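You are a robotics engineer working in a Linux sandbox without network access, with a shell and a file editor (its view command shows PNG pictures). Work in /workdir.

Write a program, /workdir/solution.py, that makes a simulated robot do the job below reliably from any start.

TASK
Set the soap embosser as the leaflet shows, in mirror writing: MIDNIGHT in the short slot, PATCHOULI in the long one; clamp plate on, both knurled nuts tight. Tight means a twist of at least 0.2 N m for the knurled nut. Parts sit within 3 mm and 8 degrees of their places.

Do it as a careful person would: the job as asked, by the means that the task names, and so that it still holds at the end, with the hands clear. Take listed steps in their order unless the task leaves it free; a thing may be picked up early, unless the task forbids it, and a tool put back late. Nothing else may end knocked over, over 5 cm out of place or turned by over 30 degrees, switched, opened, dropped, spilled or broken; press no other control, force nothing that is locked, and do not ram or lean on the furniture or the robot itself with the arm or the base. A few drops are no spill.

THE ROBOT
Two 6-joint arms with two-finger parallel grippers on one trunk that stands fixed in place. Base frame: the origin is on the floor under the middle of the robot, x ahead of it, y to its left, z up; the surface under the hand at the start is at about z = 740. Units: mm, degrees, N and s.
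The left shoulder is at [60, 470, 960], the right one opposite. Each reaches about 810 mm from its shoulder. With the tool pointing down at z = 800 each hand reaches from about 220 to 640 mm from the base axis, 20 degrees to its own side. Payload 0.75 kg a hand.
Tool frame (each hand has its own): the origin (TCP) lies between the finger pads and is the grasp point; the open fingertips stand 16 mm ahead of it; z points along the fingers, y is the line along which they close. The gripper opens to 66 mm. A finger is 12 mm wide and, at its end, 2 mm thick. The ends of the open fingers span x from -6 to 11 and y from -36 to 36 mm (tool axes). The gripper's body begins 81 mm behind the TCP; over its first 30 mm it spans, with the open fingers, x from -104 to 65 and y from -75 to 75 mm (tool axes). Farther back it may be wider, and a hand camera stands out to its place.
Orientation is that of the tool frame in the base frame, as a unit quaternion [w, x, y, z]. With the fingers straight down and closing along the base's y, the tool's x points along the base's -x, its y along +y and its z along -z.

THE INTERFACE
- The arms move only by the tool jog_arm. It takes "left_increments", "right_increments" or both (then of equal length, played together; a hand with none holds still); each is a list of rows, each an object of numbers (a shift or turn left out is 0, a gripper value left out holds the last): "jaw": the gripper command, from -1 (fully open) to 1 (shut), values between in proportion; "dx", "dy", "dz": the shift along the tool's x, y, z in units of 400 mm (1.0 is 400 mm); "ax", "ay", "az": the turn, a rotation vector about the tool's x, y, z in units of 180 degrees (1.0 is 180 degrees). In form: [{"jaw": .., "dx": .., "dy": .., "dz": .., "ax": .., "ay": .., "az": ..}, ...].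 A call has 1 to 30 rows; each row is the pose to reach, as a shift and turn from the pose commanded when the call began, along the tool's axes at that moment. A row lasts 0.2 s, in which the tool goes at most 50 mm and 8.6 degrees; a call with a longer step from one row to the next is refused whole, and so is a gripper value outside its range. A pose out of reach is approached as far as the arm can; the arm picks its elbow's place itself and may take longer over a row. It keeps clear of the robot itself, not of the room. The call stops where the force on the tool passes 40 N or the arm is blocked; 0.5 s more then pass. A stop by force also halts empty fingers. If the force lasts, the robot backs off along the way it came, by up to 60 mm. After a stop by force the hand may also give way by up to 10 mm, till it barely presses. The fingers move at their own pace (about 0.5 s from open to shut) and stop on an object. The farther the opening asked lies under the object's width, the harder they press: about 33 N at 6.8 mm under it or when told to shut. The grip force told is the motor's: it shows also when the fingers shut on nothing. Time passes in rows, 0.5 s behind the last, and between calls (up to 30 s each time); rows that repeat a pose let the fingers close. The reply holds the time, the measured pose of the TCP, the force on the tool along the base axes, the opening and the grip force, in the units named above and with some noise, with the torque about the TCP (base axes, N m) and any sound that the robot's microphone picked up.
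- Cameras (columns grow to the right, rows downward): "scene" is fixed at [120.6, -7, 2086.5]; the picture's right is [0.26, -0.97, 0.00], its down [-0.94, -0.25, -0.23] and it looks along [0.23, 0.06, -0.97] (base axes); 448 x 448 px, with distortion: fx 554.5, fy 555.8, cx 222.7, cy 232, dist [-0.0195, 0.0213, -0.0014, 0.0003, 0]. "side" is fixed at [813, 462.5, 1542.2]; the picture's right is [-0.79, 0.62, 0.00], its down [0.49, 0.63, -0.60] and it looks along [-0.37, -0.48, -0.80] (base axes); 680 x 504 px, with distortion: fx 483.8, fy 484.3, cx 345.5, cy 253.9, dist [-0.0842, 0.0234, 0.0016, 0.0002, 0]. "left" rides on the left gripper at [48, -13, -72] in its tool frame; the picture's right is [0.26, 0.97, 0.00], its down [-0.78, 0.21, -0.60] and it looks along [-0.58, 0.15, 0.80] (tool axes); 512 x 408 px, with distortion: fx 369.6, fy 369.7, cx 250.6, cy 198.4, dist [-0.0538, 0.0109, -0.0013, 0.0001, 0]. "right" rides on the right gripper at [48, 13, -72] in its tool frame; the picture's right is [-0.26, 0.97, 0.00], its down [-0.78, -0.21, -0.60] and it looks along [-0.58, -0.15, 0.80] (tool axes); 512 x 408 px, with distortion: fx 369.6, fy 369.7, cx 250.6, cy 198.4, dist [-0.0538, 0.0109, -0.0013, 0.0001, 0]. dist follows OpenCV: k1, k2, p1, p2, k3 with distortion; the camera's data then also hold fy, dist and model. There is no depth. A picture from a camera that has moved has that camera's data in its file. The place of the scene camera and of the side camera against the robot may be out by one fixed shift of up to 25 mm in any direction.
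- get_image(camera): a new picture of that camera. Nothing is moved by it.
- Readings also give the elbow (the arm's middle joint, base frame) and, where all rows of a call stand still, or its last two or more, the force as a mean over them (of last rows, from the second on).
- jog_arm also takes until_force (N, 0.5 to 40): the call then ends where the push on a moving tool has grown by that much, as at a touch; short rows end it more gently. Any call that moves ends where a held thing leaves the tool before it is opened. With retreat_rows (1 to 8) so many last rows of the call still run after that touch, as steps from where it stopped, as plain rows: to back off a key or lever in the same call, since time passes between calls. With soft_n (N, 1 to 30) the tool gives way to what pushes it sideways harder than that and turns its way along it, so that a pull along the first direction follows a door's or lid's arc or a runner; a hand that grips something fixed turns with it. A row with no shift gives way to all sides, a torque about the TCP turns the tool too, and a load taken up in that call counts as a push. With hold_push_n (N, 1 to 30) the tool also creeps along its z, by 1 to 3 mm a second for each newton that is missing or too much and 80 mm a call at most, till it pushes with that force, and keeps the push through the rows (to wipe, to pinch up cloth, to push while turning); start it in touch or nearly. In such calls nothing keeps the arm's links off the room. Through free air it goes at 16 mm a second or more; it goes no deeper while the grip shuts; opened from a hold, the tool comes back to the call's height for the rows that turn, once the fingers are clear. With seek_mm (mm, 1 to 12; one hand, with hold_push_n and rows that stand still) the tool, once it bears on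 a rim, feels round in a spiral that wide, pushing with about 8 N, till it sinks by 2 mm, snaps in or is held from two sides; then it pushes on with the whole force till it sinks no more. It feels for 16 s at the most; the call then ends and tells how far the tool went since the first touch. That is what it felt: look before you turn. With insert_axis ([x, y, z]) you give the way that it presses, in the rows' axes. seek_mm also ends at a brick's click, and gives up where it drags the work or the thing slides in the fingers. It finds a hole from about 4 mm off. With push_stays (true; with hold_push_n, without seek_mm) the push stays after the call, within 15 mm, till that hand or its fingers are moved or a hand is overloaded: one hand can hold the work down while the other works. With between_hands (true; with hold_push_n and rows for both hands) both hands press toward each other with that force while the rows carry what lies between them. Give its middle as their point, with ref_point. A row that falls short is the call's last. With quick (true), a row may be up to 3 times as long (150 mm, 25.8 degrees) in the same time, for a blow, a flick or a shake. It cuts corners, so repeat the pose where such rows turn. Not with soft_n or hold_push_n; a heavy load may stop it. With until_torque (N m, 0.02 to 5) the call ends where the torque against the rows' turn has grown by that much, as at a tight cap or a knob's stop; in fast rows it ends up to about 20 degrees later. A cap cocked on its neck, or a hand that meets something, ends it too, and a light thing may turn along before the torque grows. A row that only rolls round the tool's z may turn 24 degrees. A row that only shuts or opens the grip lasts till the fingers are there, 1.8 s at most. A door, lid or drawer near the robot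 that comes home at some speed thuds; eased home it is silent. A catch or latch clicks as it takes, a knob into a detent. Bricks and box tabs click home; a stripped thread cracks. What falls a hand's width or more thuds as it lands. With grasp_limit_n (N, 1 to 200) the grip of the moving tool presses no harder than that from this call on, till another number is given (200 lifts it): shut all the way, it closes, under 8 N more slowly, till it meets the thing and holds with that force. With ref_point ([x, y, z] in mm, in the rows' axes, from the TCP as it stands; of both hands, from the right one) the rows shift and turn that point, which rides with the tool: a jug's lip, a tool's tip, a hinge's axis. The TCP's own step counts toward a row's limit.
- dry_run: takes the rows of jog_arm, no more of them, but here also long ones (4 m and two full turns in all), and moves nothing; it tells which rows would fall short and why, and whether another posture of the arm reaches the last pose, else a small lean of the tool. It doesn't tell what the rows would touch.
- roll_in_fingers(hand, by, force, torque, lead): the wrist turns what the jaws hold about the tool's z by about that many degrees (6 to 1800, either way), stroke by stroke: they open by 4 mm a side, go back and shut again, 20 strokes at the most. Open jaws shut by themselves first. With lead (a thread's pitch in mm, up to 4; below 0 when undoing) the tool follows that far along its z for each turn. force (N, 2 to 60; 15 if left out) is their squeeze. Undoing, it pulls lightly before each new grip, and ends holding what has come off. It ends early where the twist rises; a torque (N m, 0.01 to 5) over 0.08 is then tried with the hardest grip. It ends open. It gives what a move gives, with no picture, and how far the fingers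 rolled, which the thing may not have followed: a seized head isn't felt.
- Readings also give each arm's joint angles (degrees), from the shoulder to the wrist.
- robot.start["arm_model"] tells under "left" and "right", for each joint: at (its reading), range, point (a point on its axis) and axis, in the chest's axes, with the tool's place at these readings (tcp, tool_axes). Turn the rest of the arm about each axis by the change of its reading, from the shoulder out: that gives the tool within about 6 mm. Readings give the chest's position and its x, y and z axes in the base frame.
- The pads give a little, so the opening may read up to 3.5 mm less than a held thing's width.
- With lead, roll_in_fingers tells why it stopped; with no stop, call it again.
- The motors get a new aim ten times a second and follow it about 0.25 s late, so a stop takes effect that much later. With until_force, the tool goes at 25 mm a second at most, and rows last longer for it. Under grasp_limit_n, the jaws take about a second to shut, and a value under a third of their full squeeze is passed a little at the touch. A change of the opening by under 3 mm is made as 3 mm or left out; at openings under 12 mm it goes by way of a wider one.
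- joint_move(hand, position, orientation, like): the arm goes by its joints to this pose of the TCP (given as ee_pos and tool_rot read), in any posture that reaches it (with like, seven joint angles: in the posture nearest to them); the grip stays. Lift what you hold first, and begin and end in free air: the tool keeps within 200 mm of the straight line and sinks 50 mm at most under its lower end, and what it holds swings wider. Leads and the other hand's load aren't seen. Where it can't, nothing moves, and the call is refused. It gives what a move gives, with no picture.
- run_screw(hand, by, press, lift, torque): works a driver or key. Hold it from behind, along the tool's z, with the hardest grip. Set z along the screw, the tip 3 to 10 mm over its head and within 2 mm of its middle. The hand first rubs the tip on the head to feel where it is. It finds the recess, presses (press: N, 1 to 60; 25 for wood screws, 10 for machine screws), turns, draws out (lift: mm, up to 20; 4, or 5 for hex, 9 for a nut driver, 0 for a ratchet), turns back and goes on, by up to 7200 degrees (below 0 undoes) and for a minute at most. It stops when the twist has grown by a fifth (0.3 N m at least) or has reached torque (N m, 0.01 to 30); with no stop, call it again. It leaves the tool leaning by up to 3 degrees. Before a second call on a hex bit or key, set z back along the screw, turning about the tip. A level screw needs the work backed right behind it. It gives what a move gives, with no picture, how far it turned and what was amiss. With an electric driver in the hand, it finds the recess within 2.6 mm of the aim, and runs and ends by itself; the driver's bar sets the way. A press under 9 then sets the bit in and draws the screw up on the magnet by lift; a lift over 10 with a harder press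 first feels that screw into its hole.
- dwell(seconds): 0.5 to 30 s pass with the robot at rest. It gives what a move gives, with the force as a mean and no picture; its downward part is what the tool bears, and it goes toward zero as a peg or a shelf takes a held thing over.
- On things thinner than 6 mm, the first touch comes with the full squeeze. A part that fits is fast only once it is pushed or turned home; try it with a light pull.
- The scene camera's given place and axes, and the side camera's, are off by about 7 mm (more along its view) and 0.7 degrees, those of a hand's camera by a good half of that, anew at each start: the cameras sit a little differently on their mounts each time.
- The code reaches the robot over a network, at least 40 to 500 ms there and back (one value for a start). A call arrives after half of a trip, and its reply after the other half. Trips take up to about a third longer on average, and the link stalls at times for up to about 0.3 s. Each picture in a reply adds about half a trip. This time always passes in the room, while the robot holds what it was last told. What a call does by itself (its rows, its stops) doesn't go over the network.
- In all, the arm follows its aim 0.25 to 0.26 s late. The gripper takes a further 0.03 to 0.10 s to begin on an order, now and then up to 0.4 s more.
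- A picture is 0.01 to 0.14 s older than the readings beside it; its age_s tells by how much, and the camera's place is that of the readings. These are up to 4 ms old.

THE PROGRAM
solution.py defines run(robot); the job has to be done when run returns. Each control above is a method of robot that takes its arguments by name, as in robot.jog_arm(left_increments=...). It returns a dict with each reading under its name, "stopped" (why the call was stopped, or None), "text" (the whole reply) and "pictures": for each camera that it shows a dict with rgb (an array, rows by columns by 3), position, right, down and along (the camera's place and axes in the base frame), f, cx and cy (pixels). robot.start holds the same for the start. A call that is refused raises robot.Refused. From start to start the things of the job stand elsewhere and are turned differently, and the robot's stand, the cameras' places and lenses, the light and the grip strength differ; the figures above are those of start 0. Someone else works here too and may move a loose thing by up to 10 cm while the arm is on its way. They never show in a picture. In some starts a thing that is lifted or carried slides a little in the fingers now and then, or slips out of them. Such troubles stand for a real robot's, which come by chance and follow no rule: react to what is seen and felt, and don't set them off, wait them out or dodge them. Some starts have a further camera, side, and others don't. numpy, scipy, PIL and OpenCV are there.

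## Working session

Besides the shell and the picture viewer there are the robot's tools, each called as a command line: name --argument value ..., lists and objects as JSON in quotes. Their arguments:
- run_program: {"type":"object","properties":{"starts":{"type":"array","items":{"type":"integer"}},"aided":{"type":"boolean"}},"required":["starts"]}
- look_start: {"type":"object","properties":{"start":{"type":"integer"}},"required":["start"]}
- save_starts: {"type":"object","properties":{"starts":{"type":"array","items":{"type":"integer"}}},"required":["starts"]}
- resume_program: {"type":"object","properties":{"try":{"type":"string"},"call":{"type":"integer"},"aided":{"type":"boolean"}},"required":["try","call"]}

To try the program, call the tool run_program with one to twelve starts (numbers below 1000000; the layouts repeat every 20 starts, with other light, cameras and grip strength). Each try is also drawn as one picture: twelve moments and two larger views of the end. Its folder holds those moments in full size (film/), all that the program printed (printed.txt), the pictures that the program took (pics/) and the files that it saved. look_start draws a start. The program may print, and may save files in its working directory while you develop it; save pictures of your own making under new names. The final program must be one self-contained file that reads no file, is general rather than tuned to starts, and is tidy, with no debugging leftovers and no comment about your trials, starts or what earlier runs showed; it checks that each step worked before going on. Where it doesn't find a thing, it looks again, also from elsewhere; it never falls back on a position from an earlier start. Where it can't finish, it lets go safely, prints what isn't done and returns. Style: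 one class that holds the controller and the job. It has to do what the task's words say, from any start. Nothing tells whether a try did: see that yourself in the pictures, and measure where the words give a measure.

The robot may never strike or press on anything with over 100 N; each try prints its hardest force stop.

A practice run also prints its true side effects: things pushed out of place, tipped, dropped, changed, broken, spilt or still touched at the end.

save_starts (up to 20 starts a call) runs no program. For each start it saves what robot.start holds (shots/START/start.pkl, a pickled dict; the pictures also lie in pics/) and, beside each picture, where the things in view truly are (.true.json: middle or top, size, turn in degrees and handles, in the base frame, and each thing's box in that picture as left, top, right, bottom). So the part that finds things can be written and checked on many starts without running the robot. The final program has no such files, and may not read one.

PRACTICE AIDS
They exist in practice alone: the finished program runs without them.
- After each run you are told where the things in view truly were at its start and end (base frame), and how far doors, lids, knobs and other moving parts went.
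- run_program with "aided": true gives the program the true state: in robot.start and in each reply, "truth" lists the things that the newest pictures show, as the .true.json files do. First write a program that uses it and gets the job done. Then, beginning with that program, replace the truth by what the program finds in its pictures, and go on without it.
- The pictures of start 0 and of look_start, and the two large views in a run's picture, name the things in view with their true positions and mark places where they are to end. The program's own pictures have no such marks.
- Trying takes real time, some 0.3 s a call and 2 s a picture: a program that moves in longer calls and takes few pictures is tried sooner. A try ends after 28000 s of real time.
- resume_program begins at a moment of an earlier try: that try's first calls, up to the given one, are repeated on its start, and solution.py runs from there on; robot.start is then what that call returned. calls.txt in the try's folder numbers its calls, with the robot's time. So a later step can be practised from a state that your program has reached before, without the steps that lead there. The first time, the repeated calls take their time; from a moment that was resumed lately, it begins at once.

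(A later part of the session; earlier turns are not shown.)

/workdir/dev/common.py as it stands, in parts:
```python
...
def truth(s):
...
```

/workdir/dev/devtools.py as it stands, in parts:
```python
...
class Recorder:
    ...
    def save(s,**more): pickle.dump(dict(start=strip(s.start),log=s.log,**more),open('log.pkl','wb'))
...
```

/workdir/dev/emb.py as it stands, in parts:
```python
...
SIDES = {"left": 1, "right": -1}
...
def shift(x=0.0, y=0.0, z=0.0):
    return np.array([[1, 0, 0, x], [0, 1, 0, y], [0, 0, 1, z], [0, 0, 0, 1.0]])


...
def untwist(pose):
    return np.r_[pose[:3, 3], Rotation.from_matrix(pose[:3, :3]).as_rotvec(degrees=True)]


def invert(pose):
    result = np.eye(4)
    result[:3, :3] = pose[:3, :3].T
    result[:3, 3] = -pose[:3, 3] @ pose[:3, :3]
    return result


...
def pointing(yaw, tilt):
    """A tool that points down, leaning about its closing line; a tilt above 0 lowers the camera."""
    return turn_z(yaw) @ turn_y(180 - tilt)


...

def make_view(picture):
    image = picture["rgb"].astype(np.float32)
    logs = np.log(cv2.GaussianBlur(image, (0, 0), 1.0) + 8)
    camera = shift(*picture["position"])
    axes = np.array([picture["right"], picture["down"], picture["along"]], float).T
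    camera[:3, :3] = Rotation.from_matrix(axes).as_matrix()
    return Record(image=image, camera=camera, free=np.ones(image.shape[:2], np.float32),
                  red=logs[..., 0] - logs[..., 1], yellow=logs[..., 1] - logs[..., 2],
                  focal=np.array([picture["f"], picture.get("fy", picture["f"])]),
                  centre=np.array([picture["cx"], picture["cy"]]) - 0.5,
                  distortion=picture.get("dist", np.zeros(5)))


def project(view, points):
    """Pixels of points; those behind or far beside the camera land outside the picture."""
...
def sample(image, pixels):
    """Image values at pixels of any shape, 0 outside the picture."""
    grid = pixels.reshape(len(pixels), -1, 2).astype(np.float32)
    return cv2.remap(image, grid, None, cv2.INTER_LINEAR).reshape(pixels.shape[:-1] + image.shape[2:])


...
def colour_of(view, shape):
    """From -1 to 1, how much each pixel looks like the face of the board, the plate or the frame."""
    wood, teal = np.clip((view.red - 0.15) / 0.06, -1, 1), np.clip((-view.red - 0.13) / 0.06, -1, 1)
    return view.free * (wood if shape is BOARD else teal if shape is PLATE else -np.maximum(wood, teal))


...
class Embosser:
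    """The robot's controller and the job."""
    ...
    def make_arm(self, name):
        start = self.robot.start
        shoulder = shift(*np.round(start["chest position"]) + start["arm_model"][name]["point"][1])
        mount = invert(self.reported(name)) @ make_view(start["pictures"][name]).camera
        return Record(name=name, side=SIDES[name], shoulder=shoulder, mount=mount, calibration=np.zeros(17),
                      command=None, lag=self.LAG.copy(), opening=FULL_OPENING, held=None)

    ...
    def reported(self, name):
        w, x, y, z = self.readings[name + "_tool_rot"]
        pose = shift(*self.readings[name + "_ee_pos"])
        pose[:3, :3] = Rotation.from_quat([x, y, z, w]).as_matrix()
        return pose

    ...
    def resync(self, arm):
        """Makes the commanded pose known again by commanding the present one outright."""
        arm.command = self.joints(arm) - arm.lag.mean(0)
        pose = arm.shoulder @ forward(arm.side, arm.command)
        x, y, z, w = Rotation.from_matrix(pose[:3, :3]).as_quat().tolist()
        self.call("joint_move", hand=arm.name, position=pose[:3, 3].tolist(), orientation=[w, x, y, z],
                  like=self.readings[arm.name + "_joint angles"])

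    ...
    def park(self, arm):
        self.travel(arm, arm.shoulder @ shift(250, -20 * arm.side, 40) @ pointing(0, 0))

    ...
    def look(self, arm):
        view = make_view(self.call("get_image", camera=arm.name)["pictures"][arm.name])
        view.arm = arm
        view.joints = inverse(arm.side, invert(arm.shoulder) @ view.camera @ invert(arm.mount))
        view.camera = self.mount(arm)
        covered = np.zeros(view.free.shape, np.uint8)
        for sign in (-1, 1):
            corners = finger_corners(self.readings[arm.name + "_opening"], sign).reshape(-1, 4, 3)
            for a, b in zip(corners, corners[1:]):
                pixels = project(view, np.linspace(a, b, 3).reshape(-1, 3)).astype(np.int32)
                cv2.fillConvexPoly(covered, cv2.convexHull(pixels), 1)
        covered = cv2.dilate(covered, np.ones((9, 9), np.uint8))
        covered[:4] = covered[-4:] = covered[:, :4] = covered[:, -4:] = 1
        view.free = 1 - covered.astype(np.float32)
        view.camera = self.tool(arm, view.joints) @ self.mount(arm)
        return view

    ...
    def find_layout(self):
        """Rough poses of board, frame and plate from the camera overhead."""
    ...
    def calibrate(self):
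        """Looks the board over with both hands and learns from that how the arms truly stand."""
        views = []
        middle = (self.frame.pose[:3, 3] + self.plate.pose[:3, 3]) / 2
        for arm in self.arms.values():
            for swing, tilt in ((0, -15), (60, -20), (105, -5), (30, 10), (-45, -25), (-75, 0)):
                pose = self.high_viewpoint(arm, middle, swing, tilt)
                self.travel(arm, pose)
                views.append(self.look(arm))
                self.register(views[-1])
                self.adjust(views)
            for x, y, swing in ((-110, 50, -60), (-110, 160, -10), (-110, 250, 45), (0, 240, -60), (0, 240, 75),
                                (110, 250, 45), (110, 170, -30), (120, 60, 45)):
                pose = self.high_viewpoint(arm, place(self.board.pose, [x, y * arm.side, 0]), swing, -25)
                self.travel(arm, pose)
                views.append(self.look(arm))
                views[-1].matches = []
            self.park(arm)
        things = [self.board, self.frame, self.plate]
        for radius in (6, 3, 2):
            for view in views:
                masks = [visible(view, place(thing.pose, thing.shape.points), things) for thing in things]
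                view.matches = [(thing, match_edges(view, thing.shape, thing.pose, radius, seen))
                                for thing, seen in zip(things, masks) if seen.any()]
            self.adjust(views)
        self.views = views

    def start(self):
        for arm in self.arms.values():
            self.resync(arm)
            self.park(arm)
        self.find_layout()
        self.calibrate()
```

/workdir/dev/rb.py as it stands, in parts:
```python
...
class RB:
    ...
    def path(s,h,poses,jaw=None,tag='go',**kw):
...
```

View /workdir/v/a.png

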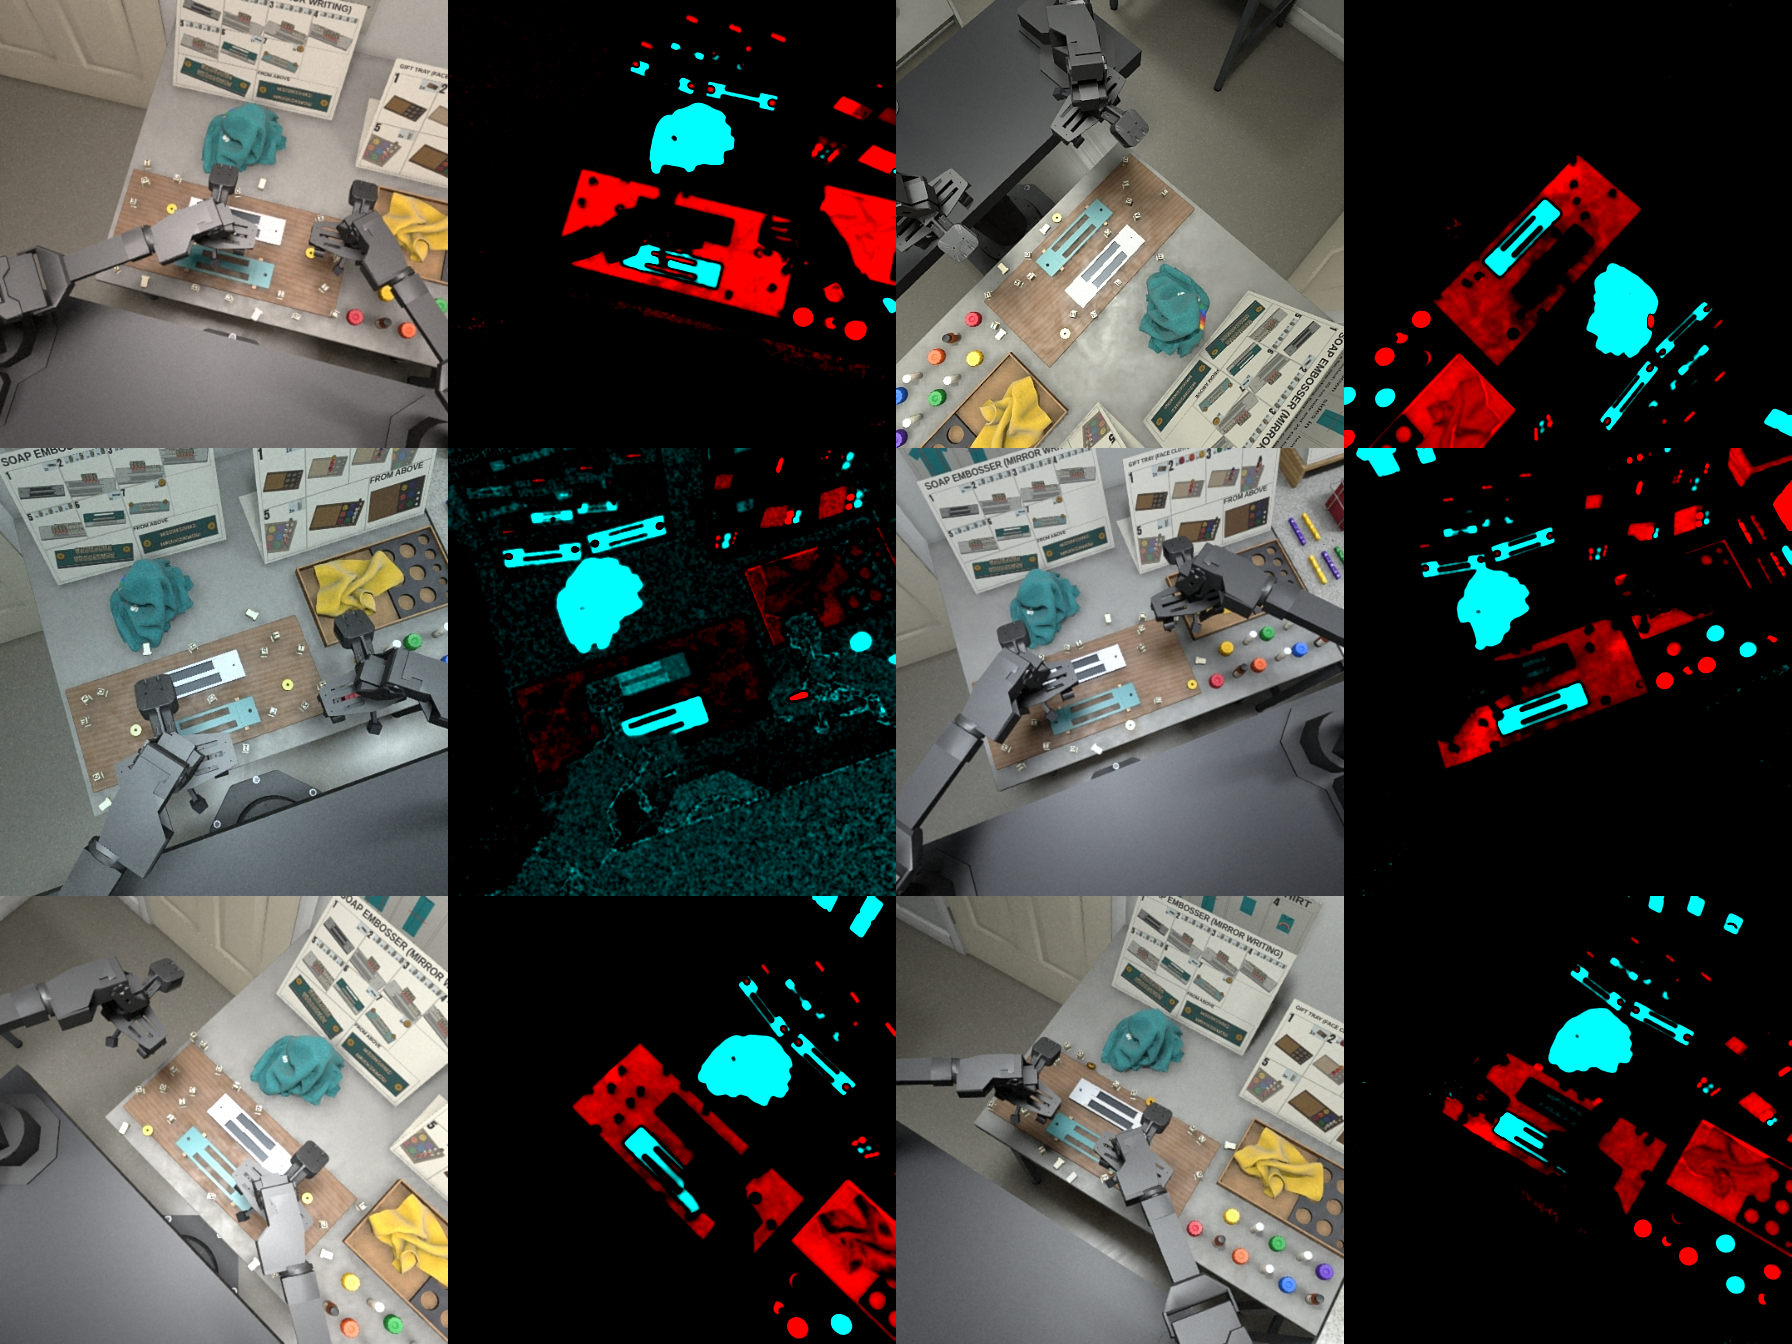

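```bash
cd /workdir; cat > t.py <<'E'
import sys; sys.path.insert(0,'dev')
import emb,time; from emb import *; from common import *; from mont import *
np.set_printoptions(precision=2,suppress=True,linewidth=200)
def white(v):
    c=np.dstack([v.red,v.yellow])[v.image.max(2)>60]; w=np.zeros(2)
    for r in (.15,.12,.1,.08,.06,.05): w=np.median(c[(abs(c-w)<r).all(1)],0)
    return w
for s in range(20):
    pl=np.array([t for t in truth(s) if 'plate' in t['name']][0]['centre']); B=pl+[62,0,-14]
    o=f'{s:2d}'
    for c in ('scene','left','right'):
        v=make_view(start(s)['pictures'][c]); w=white(v)
        def stat(xs,ys,z):
            X=B+np.array([[x,y,z] for x in xs for y in ys]); p=project(v,X); im=sample(v.image,p); ok=im.max(1)>60
            return np.median(np.c_[sample(v.red,p),sample(v.yellow,p)][ok],0) if ok.sum()>10 else np.full(2,np.nan)
        o+=f' | {c[0]} w{w} tab{stat(range(135,150,2),list(range(-260,-100,5))+list(range(170,270,5)),-8)-w} wood{stat(range(-90,90,10),list(range(-250,-140,10))+list(range(140,250,10)),0)-w}'
    print(o)
E
python3 t.py
```

```text
 0 | s w[0.04 0.04] tab[0.02 0.02] wood[0.16 0.13] | l w[0.01 0.04] tab[ 0.   -0.01] wood[0.19 0.16] | r w[0.04 0.05] tab[-0. -0.] wood[0.18 0.15]
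 1 | s w[0.   0.09] tab[-0.01 -0.03] wood[0.16 0.11] | l w[0.01 0.07] tab[0.2  0.16] wood[0.16 0.12] | r w[0.02 0.06] tab[0.2  0.19] wood[0.18 0.15]
 2 | s w[0.03 0.05] tab[0. 0.] wood[0.16 0.13] | l w[0.04 0.08] tab[-0.   -0.02] wood[0.2  0.19] | r w[0.01 0.06] tab[-0.01 -0.01] wood[0.18 0.15]
 3 | s w[-0.07  0.01] tab[-0. -0.] wood[0.16 0.13] | l w[0.04 0.09] tab[ 0.   -0.01] wood[0.19 0.15] | r w[0.04 0.06] tab[0. 0.] wood[0.18 0.16]
 4 | s w[-0.    0.04] tab[0. 0.] wood[ 0.01 -0.02] | l w[0.1  0.13] tab[-0.02 -0.04] wood[0.17 0.12] | r w[0.07 0.1 ] tab[-0.   -0.01] wood[0.18 0.15]
 5 | s w[-0.03 -0.01] tab[0. 0.] wood[0.18 0.15] | l w[0.03 0.06] tab[ 0. -0.] wood[0.19 0.17] | r w[0.01 0.04] tab[-0. -0.] wood[0.17 0.14]
 6 | s w[0.   0.03] tab[0.04 0.04] wood[0.14 0.11] | l w[0.04 0.1 ] tab[-0.02 -0.04] wood[0.15 0.08] | r w[0.   0.05] tab[-0. -0.] wood[0.19 0.18]
 7 | s w[0.08 0.07] tab[0.02 0.04] wood[0.05 0.06] | l w[0.02 0.06] tab[0.02 0.01] wood[0.19 0.15] | r w[0.05 0.08] tab[0. 0.] wood[0.18 0.14]
 8 | s w[0.06 0.05] tab[0.01 0.03] wood[0.18 0.18] | l w[0.06 0.06] tab[ 0. -0.] wood[0.19 0.16] | r w[0.05 0.07] tab[0. 0.] wood[0.18 0.14]
 9 | s w[0.09 0.1 ] tab[-0.   -0.01] wood[0.16 0.12] | l w[0.11 0.16] tab[-0.01 -0.04] wood[0.17 0.11] | r w[-0.    0.05] tab[0.21 0.2 ] wood[0.19 0.16]
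10 | s w[0.03 0.05] tab[-0. -0.] wood[0.16 0.12] | l w[-0.    0.04] tab[-0.01 -0.02] wood[0.18 0.13] | r w[0.01 0.01] tab[-0. -0.] wood[0.19 0.17]
11 | s w[0.02 0.06] tab[-0.   -0.01] wood[0.16 0.13] | l w[0.03 0.08] tab[0.18 0.14] wood[0.17 0.13] | r w[0.03 0.05] tab[ 0. -0.] wood[0.21 0.19]
12 | s w[-0.    0.02] tab[0. 0.] wood[0.14 0.11] | l w[0.03 0.06] tab[-0.02 -0.04] wood[0.17 0.16] | r w[0.02 0.04] tab[ 0. -0.] wood[0.18 0.15]
13 | s w[-0.01  0.02] tab[0. 0.] wood[0.17 0.13] | l w[0.02 0.07] tab[-0.01 -0.03] wood[0.18 0.14] | r w[0.02 0.02] tab[-0.  0.] wood[0.2  0.17]
14 | s w[-0.01  0.02] tab[0.17 0.15] wood[0.16 0.13] | l w[0.06 0.1 ] tab[-0.02 -0.03] wood[0.16 0.13] | r w[0.   0.04] tab[0.07 0.06] wood[0.17 0.14]
15 | s w[0.03 0.03] tab[0. 0.] wood[0.16 0.12] | l w[-0.01  0.02] tab[0.17 0.15] wood[0.17 0.14] | r w[0.01 0.03] tab[-0. -0.] wood[0.18 0.15]
16 | s w[0.08 0.08] tab[0. 0.] wood[0.14 0.11] | l w[0.03 0.05] tab[0.2  0.18] wood[0.2  0.16] | r w[-0.04  0.04] tab[0.01 0.  ] wood[0.19 0.15]
17 | s w[0.   0.02] tab[-0.   -0.01] wood[0.16 0.12] | l w[-0.    0.02] tab[-0.   -0.01] wood[0.19 0.16] | r w[-0.01  0.02] tab[-0.  0.] wood[0.19 0.16]
18 | s w[0.   0.03] tab[-0.   -0.01] wood[0.16 0.11] | l w[0.03 0.07] tab[-0.02 -0.04] wood[0.17 0.13] | r w[0.01 0.04] tab[-0. -0.] wood[0.2  0.18]
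19 | s w[-0.01 -0.  ] tab[-0.   -0.01] wood[0.16 0.12] | l w[0.01 0.02] tab[-0. -0.] wood[0.19 0.16] | r w[-0.    0.02] tab[-0. -0.] wood[0.18 0.15]
```

```bash
cd /workdir; python3 - <<'E'
import re
s=open('dev/emb.py').read()
s=s.replace('''def make_view(picture):
    image = picture["rgb"].astype(np.float32)
    logs = np.log(cv2.GaussianBlur(image, (0, 0), 1.0) + 8)
''','''def make_view(picture, white=None):
    """A picture with its camera and with how red and how yellow each pixel is, the colour cast taken out."""
    image = picture["rgb"].astype(np.float32)
    hues = -np.diff(np.log(cv2.GaussianBlur(image, (0, 0), 1.0) + 8))
    if white is None:
        white, bright = np.zeros(2, np.float32), hues[image.max(2) > 60]
        for width in (0.15, 0.12, 0.1, 0.08, 0.06, 0.05):
            white = np.median(bright[(abs(bright - white) < width).all(1)], 0)
''')
s=s.replace('''red=logs[..., 0] - logs[..., 1], yellow=logs[..., 1] - logs[..., 2],''','''red=hues[..., 0] - white[0], yellow=hues[..., 1] - white[1], white=white,''')
s=s.replace('np.clip((view.red - 0.15) / 0.06, -1, 1), np.clip((-view.red - 0.13) / 0.06, -1, 1)','np.clip((view.red - 0.08) / 0.05, -1, 1), np.clip((-view.red - 0.13) / 0.06, -1, 1)')
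s=s.replace('''        mount = invert(self.reported(name)) @ make_view(start["pictures"][name]).camera
        return Record(name=name, side=SIDES[name], shoulder=shoulder, mount=mount, calibration=np.zeros(17),
''','''        view = make_view(start["pictures"][name])
        return Record(name=name, side=SIDES[name], shoulder=shoulder, white=view.white,
                      mount=invert(self.reported(name)) @ view.camera, calibration=np.zeros(17),
''')
s=s.replace('["pictures"][arm.name])\n        view.arm','["pictures"][arm.name], arm.white)\n        view.arm')
s=s.replace('''        for arm in self.arms.values():
            self.resync(arm)
            self.park(arm)
''','''        for arm in self.arms.values():
            self.resync(arm)
            self.park(arm)
''')
s=s.replace("shift(250, -20 * arm.side, 40) @ pointing(0, 0)","shift(240, 20 * arm.side, 30) @ pointing(0, 0)")
open('dev/emb.py','w').write(s)
E
cat > t.py <<'E'
import sys; sys.path.insert(0,'dev')
import emb,time; from emb import *; from common import *; import geo
np.set_printoptions(precision=0,suppress=True,linewidth=200)
class R: pass
for s in range(20):
    r=R(); r.start=start(s); r.get_image=lambda camera: r.start
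    j=Embosser(r); t=time.time(); j.find_layout()
    pl=[t for t in truth(s) if 'plate' in t['name']][0]['centre']
    print(s,*[untwist(t.pose)[[0,1,5]]-[pl[0]+o,pl[1],0] for t,o in ((j.board,62),(j.frame,110),(j.plate,0))],round(time.time()-t,1))
E
python3 t.py | grep -v "^thing\|^board"
cat > solution.py <<'E'
import sys; sys.path.insert(0,'/workdir/dev')
import emb, devtools, pickle, traceback
def run(robot):
    r=devtools.Recorder(robot); j=emb.Embosser(r)
    try: j.start()
    except Exception: traceback.print_exc(file=sys.stdout)
    for a in j.arms.values(): print(a.calibration)
    print(*[emb.untwist(t.pose) for t in (j.board,j.frame,j.plate)])
    r.save()
E
```

```text
0 [  84. -353.   28.] [  25. -306.    8.] [  52. -461.    0.] 2.0
1 [  2. -10.   0.] [ 0. -6.  0.] [  2. -10.   0.] 1.9
2 [  60. -316.   26.] [ -52. -390.   -4.] [  24. -424.    0.] 1.9
3 [  68. -321.   24.] [ 104. -211.    0.] [  24. -431.    0.] 1.9
4 [  56. -311.   28.] [  94. -198.    2.] [  16. -421.    0.] 1.9
5 [-4. -8.  0.] [-4. -5.  4.] [-2.  0.  0.] 2.0
6 [ 316. -467.   82.] [ 309. -343.  112.] [ 388. -335.   52.] 1.9
7 [  65. -318.   28.] [ -25. -351.   52.] [ 255. -348.   36.] 2.0
8 [10. -6.  0.] [14. -8.  2.] [12.  0.  0.] 2.0
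9 [-24.  10.   0.] [-24.  12.   0.] [-24.  12.   0.] 2.0
10 [-2.  8.  0.] [-0.  0. -2.] [-6.  4.  0.] 2.0
11 [ 0. 10.  0.] [ 0. 10.  0.] [ 0. 12.  0.] 2.1
12 [  81. -316.   20.] [  99. -206.    0.] [  33. -426.    0.] 2.1
13 [ 105. -316.    6.] [ -59. -366.   -6.] [  43. -410.   -8.] 2.0
14 [30.  8.  0.] [32.  6.  0.] [28.  2.  0.] 2.0
15 [12.  8.  0.] [12. 12.  2.] [10.  6.  0.] 2.2
16 [  28. -570.  -42.] [ -50. -418.  -34.] [  65. -421.  -36.] 2.2
17 [  4. -10.   0.] [  2. -12.   0.] [ 2. -6.  0.] 2.2
18 [  62. -321.   24.] [ -60. -395.    2.] [  23. -432.    2.] 2.1
19 [  77. -335.   38.] [ -67. -387.   10.] [ 268. -294.   68.] 2.2
```

run_program --starts '[0,1,2,3,4,7,8,9,13,14,16,19]'

```text
start 0: the program ran to its end; ended at 121 s after 63 calls; force stops 0; side effects: none; picture: runs/005_start0/film.png
truly, at the start (base frame, mm): clamp plate middle [342.0, 56.0, 762.0], turned -90.0 degrees; letter m block middle [507.0, -141.0, 762.0], turned 26.0 degrees; letter i block middle [541.0, 303.0, 754.0], turned -77.0 degrees; letter d block middle [270.0, 303.0, 754.0], turned 142.0 degrees; letter n block middle [425.0, -196.0, 762.0], turned 125.0 degrees; letter i block middle [247.0, -46.0, 747.0], turned -50.0 degrees; letter g block middle [494.0, 295.0, 762.0], turned 34.0 degrees; letter h block middle [563.0, 15.0, 748.0], turned -94.0 degrees; letter t block middle [306.0, -90.0, 762.0], turned 90.0 degrees; letter p block middle [266.0, -139.0, 754.0], turned -13.0 degrees; letter a block middle [257.0, 229.0, 747.0], turned 11.0 degrees; letter t block middle [347.0, -186.0, 762.0], turned -123.0 degrees; letter c block middle [520.0, 221.0, 762.0], turned 178.0 degrees; letter h block middle [273.0, 109.0, 754.0], turned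 174.0 degrees; letter o block middle [523.0, 68.0, 762.0], turned -72.0 degrees; letter u block middle [268.0, 25.0, 754.0], turned -18.0 degrees
truly, at the end (base frame, mm): clamp plate middle [342.0, 56.0, 762.0], turned -90.0 degrees; letter m block middle [507.0, -141.0, 762.0], turned 26.0 degrees; letter i block middle [541.0, 303.0, 754.0], turned -77.0 degrees; letter d block middle [270.0, 303.0, 754.0], turned 142.0 degrees; letter n block middle [425.0, -196.0, 762.0], turned 125.0 degrees; letter i block middle [247.0, -46.0, 747.0], turned -50.0 degrees; letter g block middle [494.0, 295.0, 762.0], turned 34.0 degrees; letter h block middle [563.0, 15.0, 748.0], turned -94.0 degrees; letter t block middle [306.0, -90.0, 762.0], turned 90.0 degrees; letter p block middle [266.0, -139.0, 754.0], turned -13.0 degrees; letter a block middle [257.0, 229.0, 747.0], turned 11.0 degrees; letter t block middle [347.0, -186.0, 762.0], turned -123.0 degrees; letter c block middle [520.0, 221.0, 762.0], turned 178.0 degrees; letter h block middle [273.0, 109.0, 754.0], turned 174.0 degrees; letter o block middle [523.0, 68.0, 762.0], turned -72.0 degrees; letter u block middle [268.0, 25.0, 754.0], turned -18.0 degrees
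board 0.415209144608535
thing 0.729866495043469
thing 0.8146242479042726
register left 0.56 205 [-16.1   5.   -7.9   1.3  -1.3  -2.4]
register left 0.93 182 [-11.1  13.4  -3.9   1.2   2.   -2.4]
register left 0.84 208 [ 0.6 -1.  -0.1  0.   0.3 -1.3]
register left 0.82 205 [ 2.5 -0.3  2.2 -0.5  0.2 -0.5]
register left 0.85 199 [ 0.5  1.   1.6  0.2 -0.   0. ]
register left 0.82 171 [ 0.6 -0.2  1.3  0.1 -0.  -0. ]
register left 0.59 210 [ 3.   2.7  0.1 -0.6  2.2 -0.9]
register left 0.89 190 [ 2.8  1.8  1.1  0.1 -0.1  0.4]
register left 0.94 185 [-1.3  2.4 -0.8 -0.2 -0.5 -0. ]
register left 0.88 234 [-1.2 -0.7 -1.  -0.2  0.2  0.1]
register left 0.96 158 [-1.7  1.  -1.3 -0.   0.2 -0. ]
register left 0.92 220 [-1.6  0.1 -1.2  0.1  0.2 -0. ]
register right 0.96 210 [-11.7  -1.6   3.2  -0.2  -2.5  -0.4]
register right 0.92 173 [-11.8  -1.1  -1.3  -0.4  -1.7  -0.4]
register right 0.96 202 [-3.3  3.3 -1.4  0.4  0.1  0.1]
register right 0.92 209 [-3.5  2.9 -0.9  0.4 -0.   0.1]
register right 0.96 210 [-0.2  0.  -0.   0.  -0.1 -0.1]
register right 0.95 197 [-0.5 -0.2  0.2  0.1 -0.2  0. ]
register right 0.97 211 [ 1.3  0.7 -0.4 -0.1  0.1 -0.2]
register right 0.95 181 [ 1.2  0.9 -0.4 -0.1  0.  -0.2]
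register right 0.97 213 [-0.3 -0.6  0.4 -0.3  0.1 -0.2]
register right 0.92 217 [-0.3 -0.1  0.1 -0.2  0.6 -0.1]
register right 0.99 181 [ 0.6 -0.   0.2 -0.1  0.2 -0.1]
register right 0.97 195 [ 0.6 -0.1  0.4 -0.3  0.2  0.1]
[ 0.95  0.47 -0.44 -0.89 -2.77  2.74 -2.32  0.25  0.41  0.05 -0.06  0.89 -1.51 -8.59 -0.06  0.04 -0.06]
[-1.44 -0.2   0.12  2.02  1.55 -1.    2.35 -0.26 -0.18  0.13  0.08  2.39  3.41  3.12 -0.35 -0.01 -0.1 ]
[409.12  53.35 748.     0.     0.    -0.12] [455.22  52.36 762.     0.     0.    -0.77] [345.18  53.8  764.     0.     0.    -0.76]

start 1: the program ran to its end; ended at 99 s after 63 calls; force stops 0; side effects: none; picture: runs/005_start1/film.png
truly, at the start (base frame, mm): clamp plate middle [392.0, 106.0, 762.0], turned -90.0 degrees; letter m block middle [370.0, -79.0, 762.0], turned 105.0 degrees; letter i block middle [315.0, 70.0, 747.0], turned -85.0 degrees; letter d block middle [448.0, 173.0, 762.0], turned -4.0 degrees; letter n block middle [528.0, -39.0, 762.0], turned 30.0 degrees; letter i block middle [393.0, 305.0, 762.0], turned 145.0 degrees; letter g block middle [432.0, 274.0, 762.0], turned -67.0 degrees; letter h block middle [567.0, -5.0, 762.0], turned -109.0 degrees; letter t block middle [382.0, -45.0, 762.0], turned -180.0 degrees; letter p block middle [558.0, 95.0, 762.0], turned -90.0 degrees; letter a block middle [475.0, 259.0, 762.0], turned 153.0 degrees; letter t block middle [402.0, -194.0, 754.0], turned 20.0 degrees; letter c block middle [346.0, 354.0, 762.0], turned -145.0 degrees; letter h block middle [592.0, 220.0, 754.0], turned -39.0 degrees; letter o block middle [337.0, -11.0, 762.0], turned -139.0 degrees; letter u block middle [337.0, -151.0, 762.0], turned -116.0 degrees
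truly, at the end (base frame, mm): clamp plate middle [392.0, 106.0, 762.0], turned -90.0 degrees; letter m block middle [370.0, -79.0, 762.0], turned 105.0 degrees; letter i block middle [315.0, 70.0, 747.0], turned -85.0 degrees; letter d block middle [448.0, 173.0, 762.0], turned -4.0 degrees; letter n block middle [528.0, -39.0, 762.0], turned 30.0 degrees; letter i block middle [393.0, 305.0, 762.0], turned 145.0 degrees; letter g block middle [432.0, 274.0, 762.0], turned -67.0 degrees; letter h block middle [567.0, -5.0, 762.0], turned -109.0 degrees; letter t block middle [382.0, -45.0, 762.0], turned -180.0 degrees; letter p block middle [558.0, 95.0, 762.0], turned -90.0 degrees; letter a block middle [475.0, 259.0, 762.0], turned 153.0 degrees; letter t block middle [402.0, -194.0, 754.0], turned 20.0 degrees; letter c block middle [346.0, 354.0, 762.0], turned -145.0 degrees; letter h block middle [592.0, 220.0, 754.0], turned -39.0 degrees; letter o block middle [337.0, -11.0, 762.0], turned -139.0 degrees; letter u block middle [337.0, -151.0, 762.0], turned -116.0 degrees
board 0.4113746162815315
thing 0.6486739374602417
thing 0.8379407118994502
register left 0.7 199 [  6.5 -11.6  -3.6  -1.8   2.   -5.4]
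register left 0.9 203 [ 2.1  3.4 -0.5 -0.6 -2.4 -4.4]
register left 0.84 205 [-4.6 -2.1  5.3  0.5 -2.3  1.8]
register left 0.83 201 [-0.2  0.9 -5.1  0.7 -0.3  1.8]
register left 0.98 193 [-1.9  1.3  0.4 -1.  -0.7 -0.1]
register left 0.96 180 [-1.1 -1.8 -0.9 -1.  -0.2  0.1]
register left 0.97 204 [-1.1 -0.1  2.8  0.1 -0.6 -0.1]
register left 0.95 204 [-0.8 -0.3  1.4  0.  -0.8 -0.1]
register left 0.99 218 [-0.  -0.2  0.5 -0.  -0.6 -0.1]
register left 0.89 205 [ 0.1 -0.1 -0.1  0.1 -0.1 -0.1]
register left 0.97 180 [0.2 0.5 0.1 0.  0.1 0. ]
register left 0.95 218 [ 0.2 -0.   0.1  0.1  0.2  0. ]
register right 0.81 188 [14.9 -3.3  0.7 -1.9  1.3  1.9]
register right 0.82 226 [20.7 -3.9 -3.3 -3.   2.8  0.5]
register right 0.95 212 [ 3.  -3.5  1.  -0.6 -0.9 -0.5]
register right 0.96 178 [ 2.9 -2.6 -0.7 -0.6 -0.9 -0.5]
register right 0.96 206 [ 0.3  0.1 -0.1 -0.1 -0.1 -0.1]
register right 0.96 168 [ 0.3  0.1 -0.2  0.1 -0.1  0. ]
register right 0.95 204 [ 0.   0.1 -0.2 -0.  -0.  -0. ]
register right 0.95 172 [-0.   0.1 -0.2  0.1 -0.1  0. ]
register right 0.96 199 [ 0.4 -0.6  0.7 -0.2  0.1 -0. ]
register right 0.93 233 [ 1.1  1.3 -1.  -0.4 -0.2 -0.1]
register right 0.98 202 [-0.1  0.3 -0.6 -0.1 -0.1 -0. ]
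register right 0.93 228 [-0.   0.1 -0.8 -0.2  0.   0. ]
[-1.6  -0.24 -0.1   2.13  2.18  3.42  1.44  2.81 -1.89 -0.44  0.26  0.22 -1.45  2.3  -0.04 -0.09 -0.15]
[-0.14  0.75 -0.97  2.98 -2.36 -1.63 -1.44 -2.77  2.96  0.27  0.01  0.77 -3.51 -5.89  0.13  0.04 -0.02]
[455.12  94.88 748.     0.     0.     1.  ] [502.97 113.88 762.     0.     0.     1.04] [392.79 111.95 764.     0.     0.     0.99]

start 2: the program ran to its end; ended at 92 s after 63 calls; force stops 0; side effects: none; picture: runs/005_start2/film.png
truly, at the start (base frame, mm): clamp plate middle [342.0, 156.0, 762.0], turned -90.0 degrees; letter m block middle [554.0, 130.0, 747.0], turned -61.0 degrees; letter i block middle [299.0, 319.0, 762.0], turned -7.0 degrees; letter d block middle [519.0, 339.0, 762.0], turned 125.0 degrees; letter n block middle [451.0, -87.0, 762.0], turned -85.0 degrees; letter i block middle [431.0, 308.0, 762.0], turned -66.0 degrees; letter g block middle [267.0, 207.0, 754.0], turned 146.0 degrees; letter h block middle [336.0, 427.0, 762.0], turned 128.0 degrees; letter t block middle [329.0, 3.0, 762.0], turned -102.0 degrees; letter p block middle [325.0, -106.0, 762.0], turned -80.0 degrees; letter a block middle [544.0, 168.0, 747.0], turned -168.0 degrees; letter t block middle [509.0, 40.0, 762.0], turned -107.0 degrees; letter c block middle [543.0, 188.0, 747.0], turned -22.0 degrees; letter h block middle [346.0, 328.0, 762.0], turned 38.0 degrees; letter o block middle [542.0, -13.0, 754.0], turned 114.0 degrees; letter u block middle [266.0, 41.0, 754.0], turned 48.0 degrees
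truly, at the end (base frame, mm): clamp plate middle [342.0, 156.0, 762.0], turned -90.0 degrees; letter m block middle [554.0, 130.0, 747.0], turned -61.0 degrees; letter i block middle [299.0, 319.0, 762.0], turned -7.0 degrees; letter d block middle [519.0, 339.0, 762.0], turned 125.0 degrees; letter n block middle [451.0, -87.0, 762.0], turned -85.0 degrees; letter i block middle [431.0, 308.0, 762.0], turned -66.0 degrees; letter g block middle [267.0, 207.0, 754.0], turned 146.0 degrees; letter h block middle [336.0, 427.0, 762.0], turned 128.0 degrees; letter t block middle [329.0, 3.0, 762.0], turned -102.0 degrees; letter p block middle [325.0, -106.0, 762.0], turned -80.0 degrees; letter a block middle [544.0, 168.0, 747.0], turned -168.0 degrees; letter t block middle [509.0, 40.0, 762.0], turned -107.0 degrees; letter c block middle [543.0, 188.0, 747.0], turned -22.0 degrees; letter h block middle [346.0, 328.0, 762.0], turned 38.0 degrees; letter o block middle [542.0, -13.0, 754.0], turned 114.0 degrees; letter u block middle [266.0, 41.0, 754.0], turned 48.0 degrees
board 0.38667354178962765
thing 0.6650975817032443
thing 0.7763586489600235
register left 0.93 209 [ -8.  -24.4  -0.4  -1.8   0.5  -1.3]
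register left 0.92 177 [ -3.5 -15.4   0.2  -2.1   0.1  -1.4]
register left 0.94 202 [ 4.4  0.6  0.3  0.2 -0.7  0. ]
register left 0.92 204 [ 4.2  0.9  1.   0.4  0.3 -0.1]
register left 0.93 203 [ 0.4 -0.5  0.3 -0.2 -0.1 -0. ]
register left 0.94 174 [ 0.6 -0.4  0.3 -0.3  0.3  0.1]
register left 0.89 209 [ 0.7  0.5 -0.3 -0.1 -0.  -0.1]
register left 0.94 200 [ 0.2  0.3  0.   0.1 -0.   0.1]
register left 0.93 199 [-0.2  0.1  0.1 -0.  -0.5  0. ]
register left 0.9 239 [-0.1  0.  -0.4 -0.2  0.2 -0. ]
register left 0.96 168 [ 0.4  0.5  0.5 -0.   0.2 -0. ]
register left 0.91 229 [0.6 0.3 0.7 0.1 0.3 0. ]
register right 0.93 153 [ -6.9 -29.1  -0.8  -0.4   3.1   0.4]
register right 0.93 213 [ -3.6 -20.   -0.   -1.6   2.   -0.7]
register right 0.97 200 [-3.1  3.  -2.9 -0.2  0.4  0.3]
register right 0.94 195 [-3.   2.6 -2.2 -0.1  0.3  0.3]
register right 0.98 203 [-0.1 -0.1 -0.  -0.1 -0.  -0.1]
register right 0.96 195 [-0.1  0.  -0.  -0.  -0.   0. ]
register right 0.97 202 [ 0.  -0.1  0.1 -0.1  0.  -0. ]
register right 0.95 195 [ 0.1 -0.   0.1 -0.  -0.1  0. ]
register right 0.96 207 [-0.4 -0.8  2.   0.1  0.5  0.1]
register right 0.92 222 [ 0.4  0.8  1.1 -0.1  0.2  0.1]
register right 0.99 195 [ 0.3  0.5 -0.2 -0.1 -0.   0. ]
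register right 0.93 232 [ 0.2  0.3 -0.1 -0.1  0.2  0. ]
[-0.    0.29  0.02 -1.16  0.47  2.22  1.05 -1.65  0.01  0.07 -0.26  2.56  0.71 -1.09  0.21  0.15 -0.01]
[ 1.04 -0.28 -0.1  -2.24 -1.81  0.72 -1.06  1.64 -0.56 -0.14  0.25 -0.76  1.06  8.34 -0.11  0.54  0.44]
[405.47 166.88 748.     0.     0.     0.39] [453.65 157.56 762.     0.     0.     0.31] [343.56 156.89 764.     0.     0.     0.33]

start 3: the program ran to its end; ended at 112 s after 63 calls; force stops 0; side effects: none; picture: runs/005_start3/film.png
truly, at the start (base frame, mm): clamp plate middle [392.0, 106.0, 762.0], turned -90.0 degrees; letter m block middle [363.0, -112.0, 762.0], turned -148.0 degrees; letter i block middle [318.0, 41.0, 754.0], turned 67.0 degrees; letter d block middle [537.0, 304.0, 762.0], turned -27.0 degrees; letter n block middle [394.0, -167.0, 762.0], turned -179.0 degrees; letter i block middle [302.0, 368.0, 747.0], turned 81.0 degrees; letter g block middle [363.0, 363.0, 762.0], turned -173.0 degrees; letter h block middle [570.0, 80.0, 762.0], turned -165.0 degrees; letter t block middle [488.0, -151.0, 762.0], turned -122.0 degrees; letter p block middle [508.0, -70.0, 762.0], turned -107.0 degrees; letter a block middle [533.0, 341.0, 762.0], turned 26.0 degrees; letter t block middle [534.0, -108.0, 762.0], turned 3.0 degrees; letter c block middle [605.0, 180.0, 748.0], turned 169.0 degrees; letter h block middle [299.0, 224.0, 747.0], turned 11.0 degrees; letter o block middle [445.0, 76.0, 762.0], turned -167.0 degrees; letter u block middle [606.0, -75.0, 747.0], turned 43.0 degrees
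truly, at the end (base frame, mm): clamp plate middle [392.0, 106.0, 762.0], turned -90.0 degrees; letter m block middle [363.0, -112.0, 762.0], turned -148.0 degrees; letter i block middle [318.0, 41.0, 754.0], turned 67.0 degrees; letter d block middle [537.0, 304.0, 762.0], turned -27.0 degrees; letter n block middle [394.0, -167.0, 762.0], turned -179.0 degrees; letter i block middle [302.0, 368.0, 747.0], turned 81.0 degrees; letter g block middle [363.0, 363.0, 762.0], turned -173.0 degrees; letter h block middle [570.0, 80.0, 762.0], turned -165.0 degrees; letter t block middle [488.0, -151.0, 762.0], turned -122.0 degrees; letter p block middle [508.0, -70.0, 762.0], turned -107.0 degrees; letter a block middle [533.0, 341.0, 762.0], turned 26.0 degrees; letter t block middle [534.0, -108.0, 762.0], turned 3.0 degrees; letter c block middle [605.0, 180.0, 748.0], turned 169.0 degrees; letter h block middle [299.0, 224.0, 747.0], turned 11.0 degrees; letter o block middle [445.0, 76.0, 762.0], turned -167.0 degrees; letter u block middle [606.0, -75.0, 747.0], turned 43.0 degrees
board 0.4090211831038774
thing 0.6968975296861747
thing 0.8245898683973318
register left 0.92 182 [-1.3 19.6 -0.3  2.9 -1.   2.1]
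register left 0.92 210 [ 3.2 14.7 -2.3  3.3 -1.   2.4]
register left 0.81 205 [ 0.8 -1.   0.6  0.5  0.1 -0.2]
register left 0.82 201 [ 0.9 -0.6  1.9  0.1  0.1 -0.4]
register left 0.79 213 [-2.7 -0.6  1.  -0.  -0.2 -0. ]
register left 0.88 172 [-2.7  6.2  1.2 -0.1  0.3  0. ]
register left 0.78 211 [ 2.9  0.6  1.5 -0.8 -0.4 -0.5]
register left 0.89 199 [ 2.  -1.3  1.7 -0.5 -0.3  0. ]
register left 0.91 189 [-0.3 -0.  -0.2 -0.  -0.5 -0. ]
register left 0.89 232 [-0.2 -0.4 -0.3 -0.   0.3  0.1]
register left 0.95 157 [-0.8  0.4  0.1  0.   0.1 -0.1]
register left 0.88 230 [-0.6  0.1 -0.3  0.1  0.1 -0. ]
register right 0.76 198 [-2.1 -1.   2.6 -0.9 -1.7  1.3]
register right 0.92 186 [-4.8  7.1  2.3 -0.3 -1.1  2.1]
register right 0.89 209 [ 0.   1.3 -1.1  0.3  0.1  0.3]
register right 0.93 186 [-0.3  0.8 -0.7  0.2  0.1  0.1]
register right 0.88 209 [ 0.3 -0.1 -0.2 -0.  -0.   0. ]
register right 0.93 185 [ 0.1 -0.2 -0.2 -0.   0.1 -0. ]
register right 0.9 207 [ 0.5 -0.1 -0.4  0.2  0.   0.2]
register right 0.94 186 [ 0.2 -0.2 -0.2  0.   0.1 -0. ]
register right 0.9 206 [-0.6  0.3  0.2 -0.1  0.2 -0.1]
register right 0.91 224 [-0.5  0.5  0.1 -0.   0.   0.1]
register right 0.93 197 [ 0.1 -0.3  0.  -0.1  0.1 -0.1]
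register right 0.92 230 [ 0.2 -0.1 -0.2 -0.1  0.1  0. ]
[-0.17 -0.21 -0.32  1.67 -1.87 -3.51 -0.68 -0.05  1.34  0.11  0.33  2.3  -2.49 -2.58  0.31  0.02  0.03]
[-0.88 -0.27 -0.02  0.99  0.77  0.59  0.7   0.05 -0.22 -0.17  0.16 -1.21 -1.42  1.16 -0.19  0.01  0.05]
[458.38 103.06 748.     0.     0.    -0.45] [506.44 102.41 762.     0.     0.    -0.51] [396.34 103.34 764.     0.     0.    -0.51]

start 4: the program ran to its end; ended at 100 s after 63 calls; force stops 0; side effects: none; picture: runs/005_start4/film.png
truly, at the start (base frame, mm): clamp plate middle [342.0, -44.0, 762.0], turned -90.0 degrees; letter m block middle [465.0, -194.0, 762.0], turned 94.0 degrees; letter i block middle [550.0, 147.0, 747.0], turned 18.0 degrees; letter d block middle [264.0, 114.0, 754.0], turned -179.0 degrees; letter n block middle [543.0, -69.0, 754.0], turned 15.0 degrees; letter i block middle [518.0, 58.0, 762.0], turned -138.0 degrees; letter g block middle [456.0, 101.0, 762.0], turned -104.0 degrees; letter h block middle [245.0, -23.0, 747.0], turned 156.0 degrees; letter t block middle [339.0, -303.0, 762.0], turned 78.0 degrees; letter p block middle [475.0, -345.0, 747.0], turned -93.0 degrees; letter a block middle [562.0, 195.0, 748.0], turned 103.0 degrees; letter t block middle [489.0, -229.0, 762.0], turned 4.0 degrees; letter c block middle [285.0, 38.0, 762.0], turned -105.0 degrees; letter h block middle [444.0, 235.0, 762.0], turned -84.0 degrees; letter o block middle [266.0, -189.0, 754.0], turned -99.0 degrees; letter u block middle [559.0, -316.0, 748.0], turned -97.0 degrees
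truly, at the end (base frame, mm): clamp plate middle [342.0, -44.0, 762.0], turned -90.0 degrees; letter m block middle [465.0, -194.0, 762.0], turned 94.0 degrees; letter i block middle [550.0, 147.0, 747.0], turned 18.0 degrees; letter d block middle [264.0, 114.0, 754.0], turned -179.0 degrees; letter n block middle [543.0, -69.0, 754.0], turned 15.0 degrees; letter i block middle [518.0, 58.0, 762.0], turned -138.0 degrees; letter g block middle [456.0, 101.0, 762.0], turned -104.0 degrees; letter h block middle [245.0, -23.0, 747.0], turned 156.0 degrees; letter t block middle [339.0, -303.0, 762.0], turned 78.0 degrees; letter p block middle [475.0, -345.0, 747.0], turned -93.0 degrees; letter a block middle [562.0, 195.0, 748.0], turned 103.0 degrees; letter t block middle [489.0, -229.0, 762.0], turned 4.0 degrees; letter c block middle [285.0, 38.0, 762.0], turned -105.0 degrees; letter h block middle [444.0, 235.0, 762.0], turned -84.0 degrees; letter o block middle [266.0, -189.0, 754.0], turned -99.0 degrees; letter u block middle [559.0, -316.0, 748.0], turned -97.0 degrees
board 0.435331208781339
thing 0.7180729497985581
thing 0.8098426655173968
register left 0.79 196 [-0.2  1.  -1.2 -1.8  0.5  1.5]
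register left 0.82 196 [ -1.2 -10.6   9.1  -2.3   0.5   1. ]
register left 0.83 210 [ 0.9  1.4  0.  -0.2  0.3 -0. ]
register left 0.95 200 [ 0.8 -2.2  1.1 -0.8  0.1 -0.3]
register left 0.85 208 [-0.3 -0.6  0.5 -0.1  0.1 -0.1]
register left 0.95 206 [-0.2 -0.1  0.7 -0.2 -0.1 -0.1]
register left 0.86 195 [-0.7  0.4 -1.1 -0.1 -0.   0.2]
register left 0.96 194 [-1.9  2.4  0.1 -0.1  0.1  0.2]
register left 0.8 158 [ 0.6  0.4  1.1  0.1 -0.   0. ]
register left 0.91 242 [ 0.8  0.5  0.2  0.4  0.2 -0. ]
register left 0.89 146 [1.7 0.2 1.4 0.1 0.2 0.1]
register left 0.97 220 [1.7 0.7 1.4 0.4 0.6 0. ]
register right 0.99 179 [-16.3 -43.3   0.7  -1.8   5.8  -1.2]
register right 0.95 208 [-15.4 -24.9  11.5  -1.8   5.4  -1.4]
register right 0.99 202 [ 3.6 -2.9  0.7  2.8 -0.2  0.2]
register right 0.91 202 [ 3.6  5.5  0.7  2.5 -0.7 -0. ]
register right 0.99 191 [-1.  -1.3  0.   0.2 -0.1  0.2]
register right 0.92 206 [-1.  -0.6  0.5  0.5  0.1  0.1]
register right 0.95 217 [-0.4  1.7  0.9  0.2  0.   0.2]
register right 0.95 180 [-0.2  1.8  0.7  0.2 -0.1  0.1]
register right 0.98 198 [ 0.7 -1.1  0.7  0.1 -0.3  0. ]
register right 0.89 242 [ 0.8 -0.2  0.2 -0.2  0.   0. ]
register right 0.98 156 [ 0.1 -1.3 -0.6  0.2  0.   0.1]
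register right 0.95 224 [ 0.3 -1.  -0.8  0.   0.2  0.1]
[ 0.23  0.06  0.08 -3.95  1.14  0.85  1.55 -2.04 -1.78  0.02 -0.07  0.9  -0.9   8.04  0.07  0.06 -0.  ]
[ 1.83  0.51 -0.2  -2.82 -4.6   2.01 -1.56  2.01 -1.86 -0.22 -0.22  0.6  -1.08  4.15 -0.61  0.01  0.04]
[393.25 -38.85 748.     0.     0.    -0.12] [458.23 -36.35 762.     0.     0.     1.11] [348.26 -38.59 764.     0.     0.     1.13]

start 7: the program ran to its end; ended at 99 s after 63 calls; force stops 0; side effects: none; picture: runs/005_start7/film.png
truly, at the start (base frame, mm): clamp plate middle [342.0, 6.0, 762.0], turned -90.0 degrees; letter m block middle [512.0, -64.0, 762.0], turned -180.0 degrees; letter i block middle [519.0, 121.0, 762.0], turned -44.0 degrees; letter d block middle [268.0, 122.0, 754.0], turned -135.0 degrees; letter n block middle [264.0, 26.0, 748.0], turned 94.0 degrees; letter i block middle [393.0, 236.0, 762.0], turned -139.0 degrees; letter g block middle [512.0, 45.0, 762.0], turned 109.0 degrees; letter h block middle [540.0, -175.0, 754.0], turned -82.0 degrees; letter t block middle [322.0, -221.0, 762.0], turned 31.0 degrees; letter p block middle [541.0, -112.0, 754.0], turned -116.0 degrees; letter a block middle [558.0, 274.0, 747.0], turned 57.0 degrees; letter t block middle [387.0, -229.0, 762.0], turned -14.0 degrees; letter c block middle [385.0, 161.0, 762.0], turned 26.0 degrees; letter h block middle [477.0, 242.0, 762.0], turned 28.0 degrees; letter o block middle [260.0, -31.0, 747.0], turned -131.0 degrees; letter u block middle [435.0, -189.0, 762.0], turned 92.0 degrees
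truly, at the end (base frame, mm): clamp plate middle [342.0, 6.0, 762.0], turned -90.0 degrees; letter m block middle [512.0, -64.0, 762.0], turned -180.0 degrees; letter i block middle [519.0, 121.0, 762.0], turned -44.0 degrees; letter d block middle [268.0, 122.0, 754.0], turned -135.0 degrees; letter n block middle [264.0, 26.0, 748.0], turned 94.0 degrees; letter i block middle [393.0, 236.0, 762.0], turned -139.0 degrees; letter g block middle [512.0, 45.0, 762.0], turned 109.0 degrees; letter h block middle [540.0, -175.0, 754.0], turned -82.0 degrees; letter t block middle [322.0, -221.0, 762.0], turned 31.0 degrees; letter p block middle [541.0, -112.0, 754.0], turned -116.0 degrees; letter a block middle [558.0, 274.0, 747.0], turned 57.0 degrees; letter t block middle [387.0, -229.0, 762.0], turned -14.0 degrees; letter c block middle [385.0, 161.0, 762.0], turned 26.0 degrees; letter h block middle [477.0, 242.0, 762.0], turned 28.0 degrees; letter o block middle [260.0, -31.0, 747.0], turned -131.0 degrees; letter u block middle [435.0, -189.0, 762.0], turned 92.0 degrees
board 0.38124204094921604
thing 0.6913554753763783
thing 0.7925050280557058
register left 0.91 215 [ -7.8 -19.4  -3.8   1.2  -1.6  -0.2]
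register left 0.72 191 [-0.2  0.6 -8.4 -0.1  0.5 -0.6]
register left 0.99 201 [-3.3 -0.4 -0.5  0.1  0.1  0.2]
register left 0.9 210 [ -3.6 -12.9   0.7  -0.3   0.3   0.1]
register left 0.99 184 [1.3 0.2 0.4 0.2 0.3 0.2]
register left 0.95 183 [ 1.3 -0.2  0.5  0.3  0.1  0.2]
register left 0.97 200 [ 2.7 -0.2 -1.5  0.4 -0.1  0.3]
register left 0.94 157 [ 2.2 -1.1 -1.4  0.4 -0.1  0.3]
register left 0.98 234 [-0.1 -0.8  0.4 -0.1 -0.3 -0.2]
register left 0.92 188 [-0.1 -0.7 -0.7 -0.3  0.3 -0.2]
register left 0.98 196 [ 0.4  0.4  0.7  0.  -0.  -0. ]
register left 0.97 196 [ 0.4  0.2  0.2  0.1 -0.1 -0.1]
register right 0.95 182 [14.8 -1.5 -6.5 -2.6 -1.3  3.6]
register right 0.94 194 [15.  -7.9 -8.7 -2.9 -1.2  3.6]
register right 0.95 200 [ 0.1  1.4  0.4  0.1 -0.5  0.2]
register right 0.91 204 [-0.3  1.2  0.1  0.1 -0.4  0.2]
register right 0.95 203 [ 0.  -0.4 -0.6  0.  -0.1  0. ]
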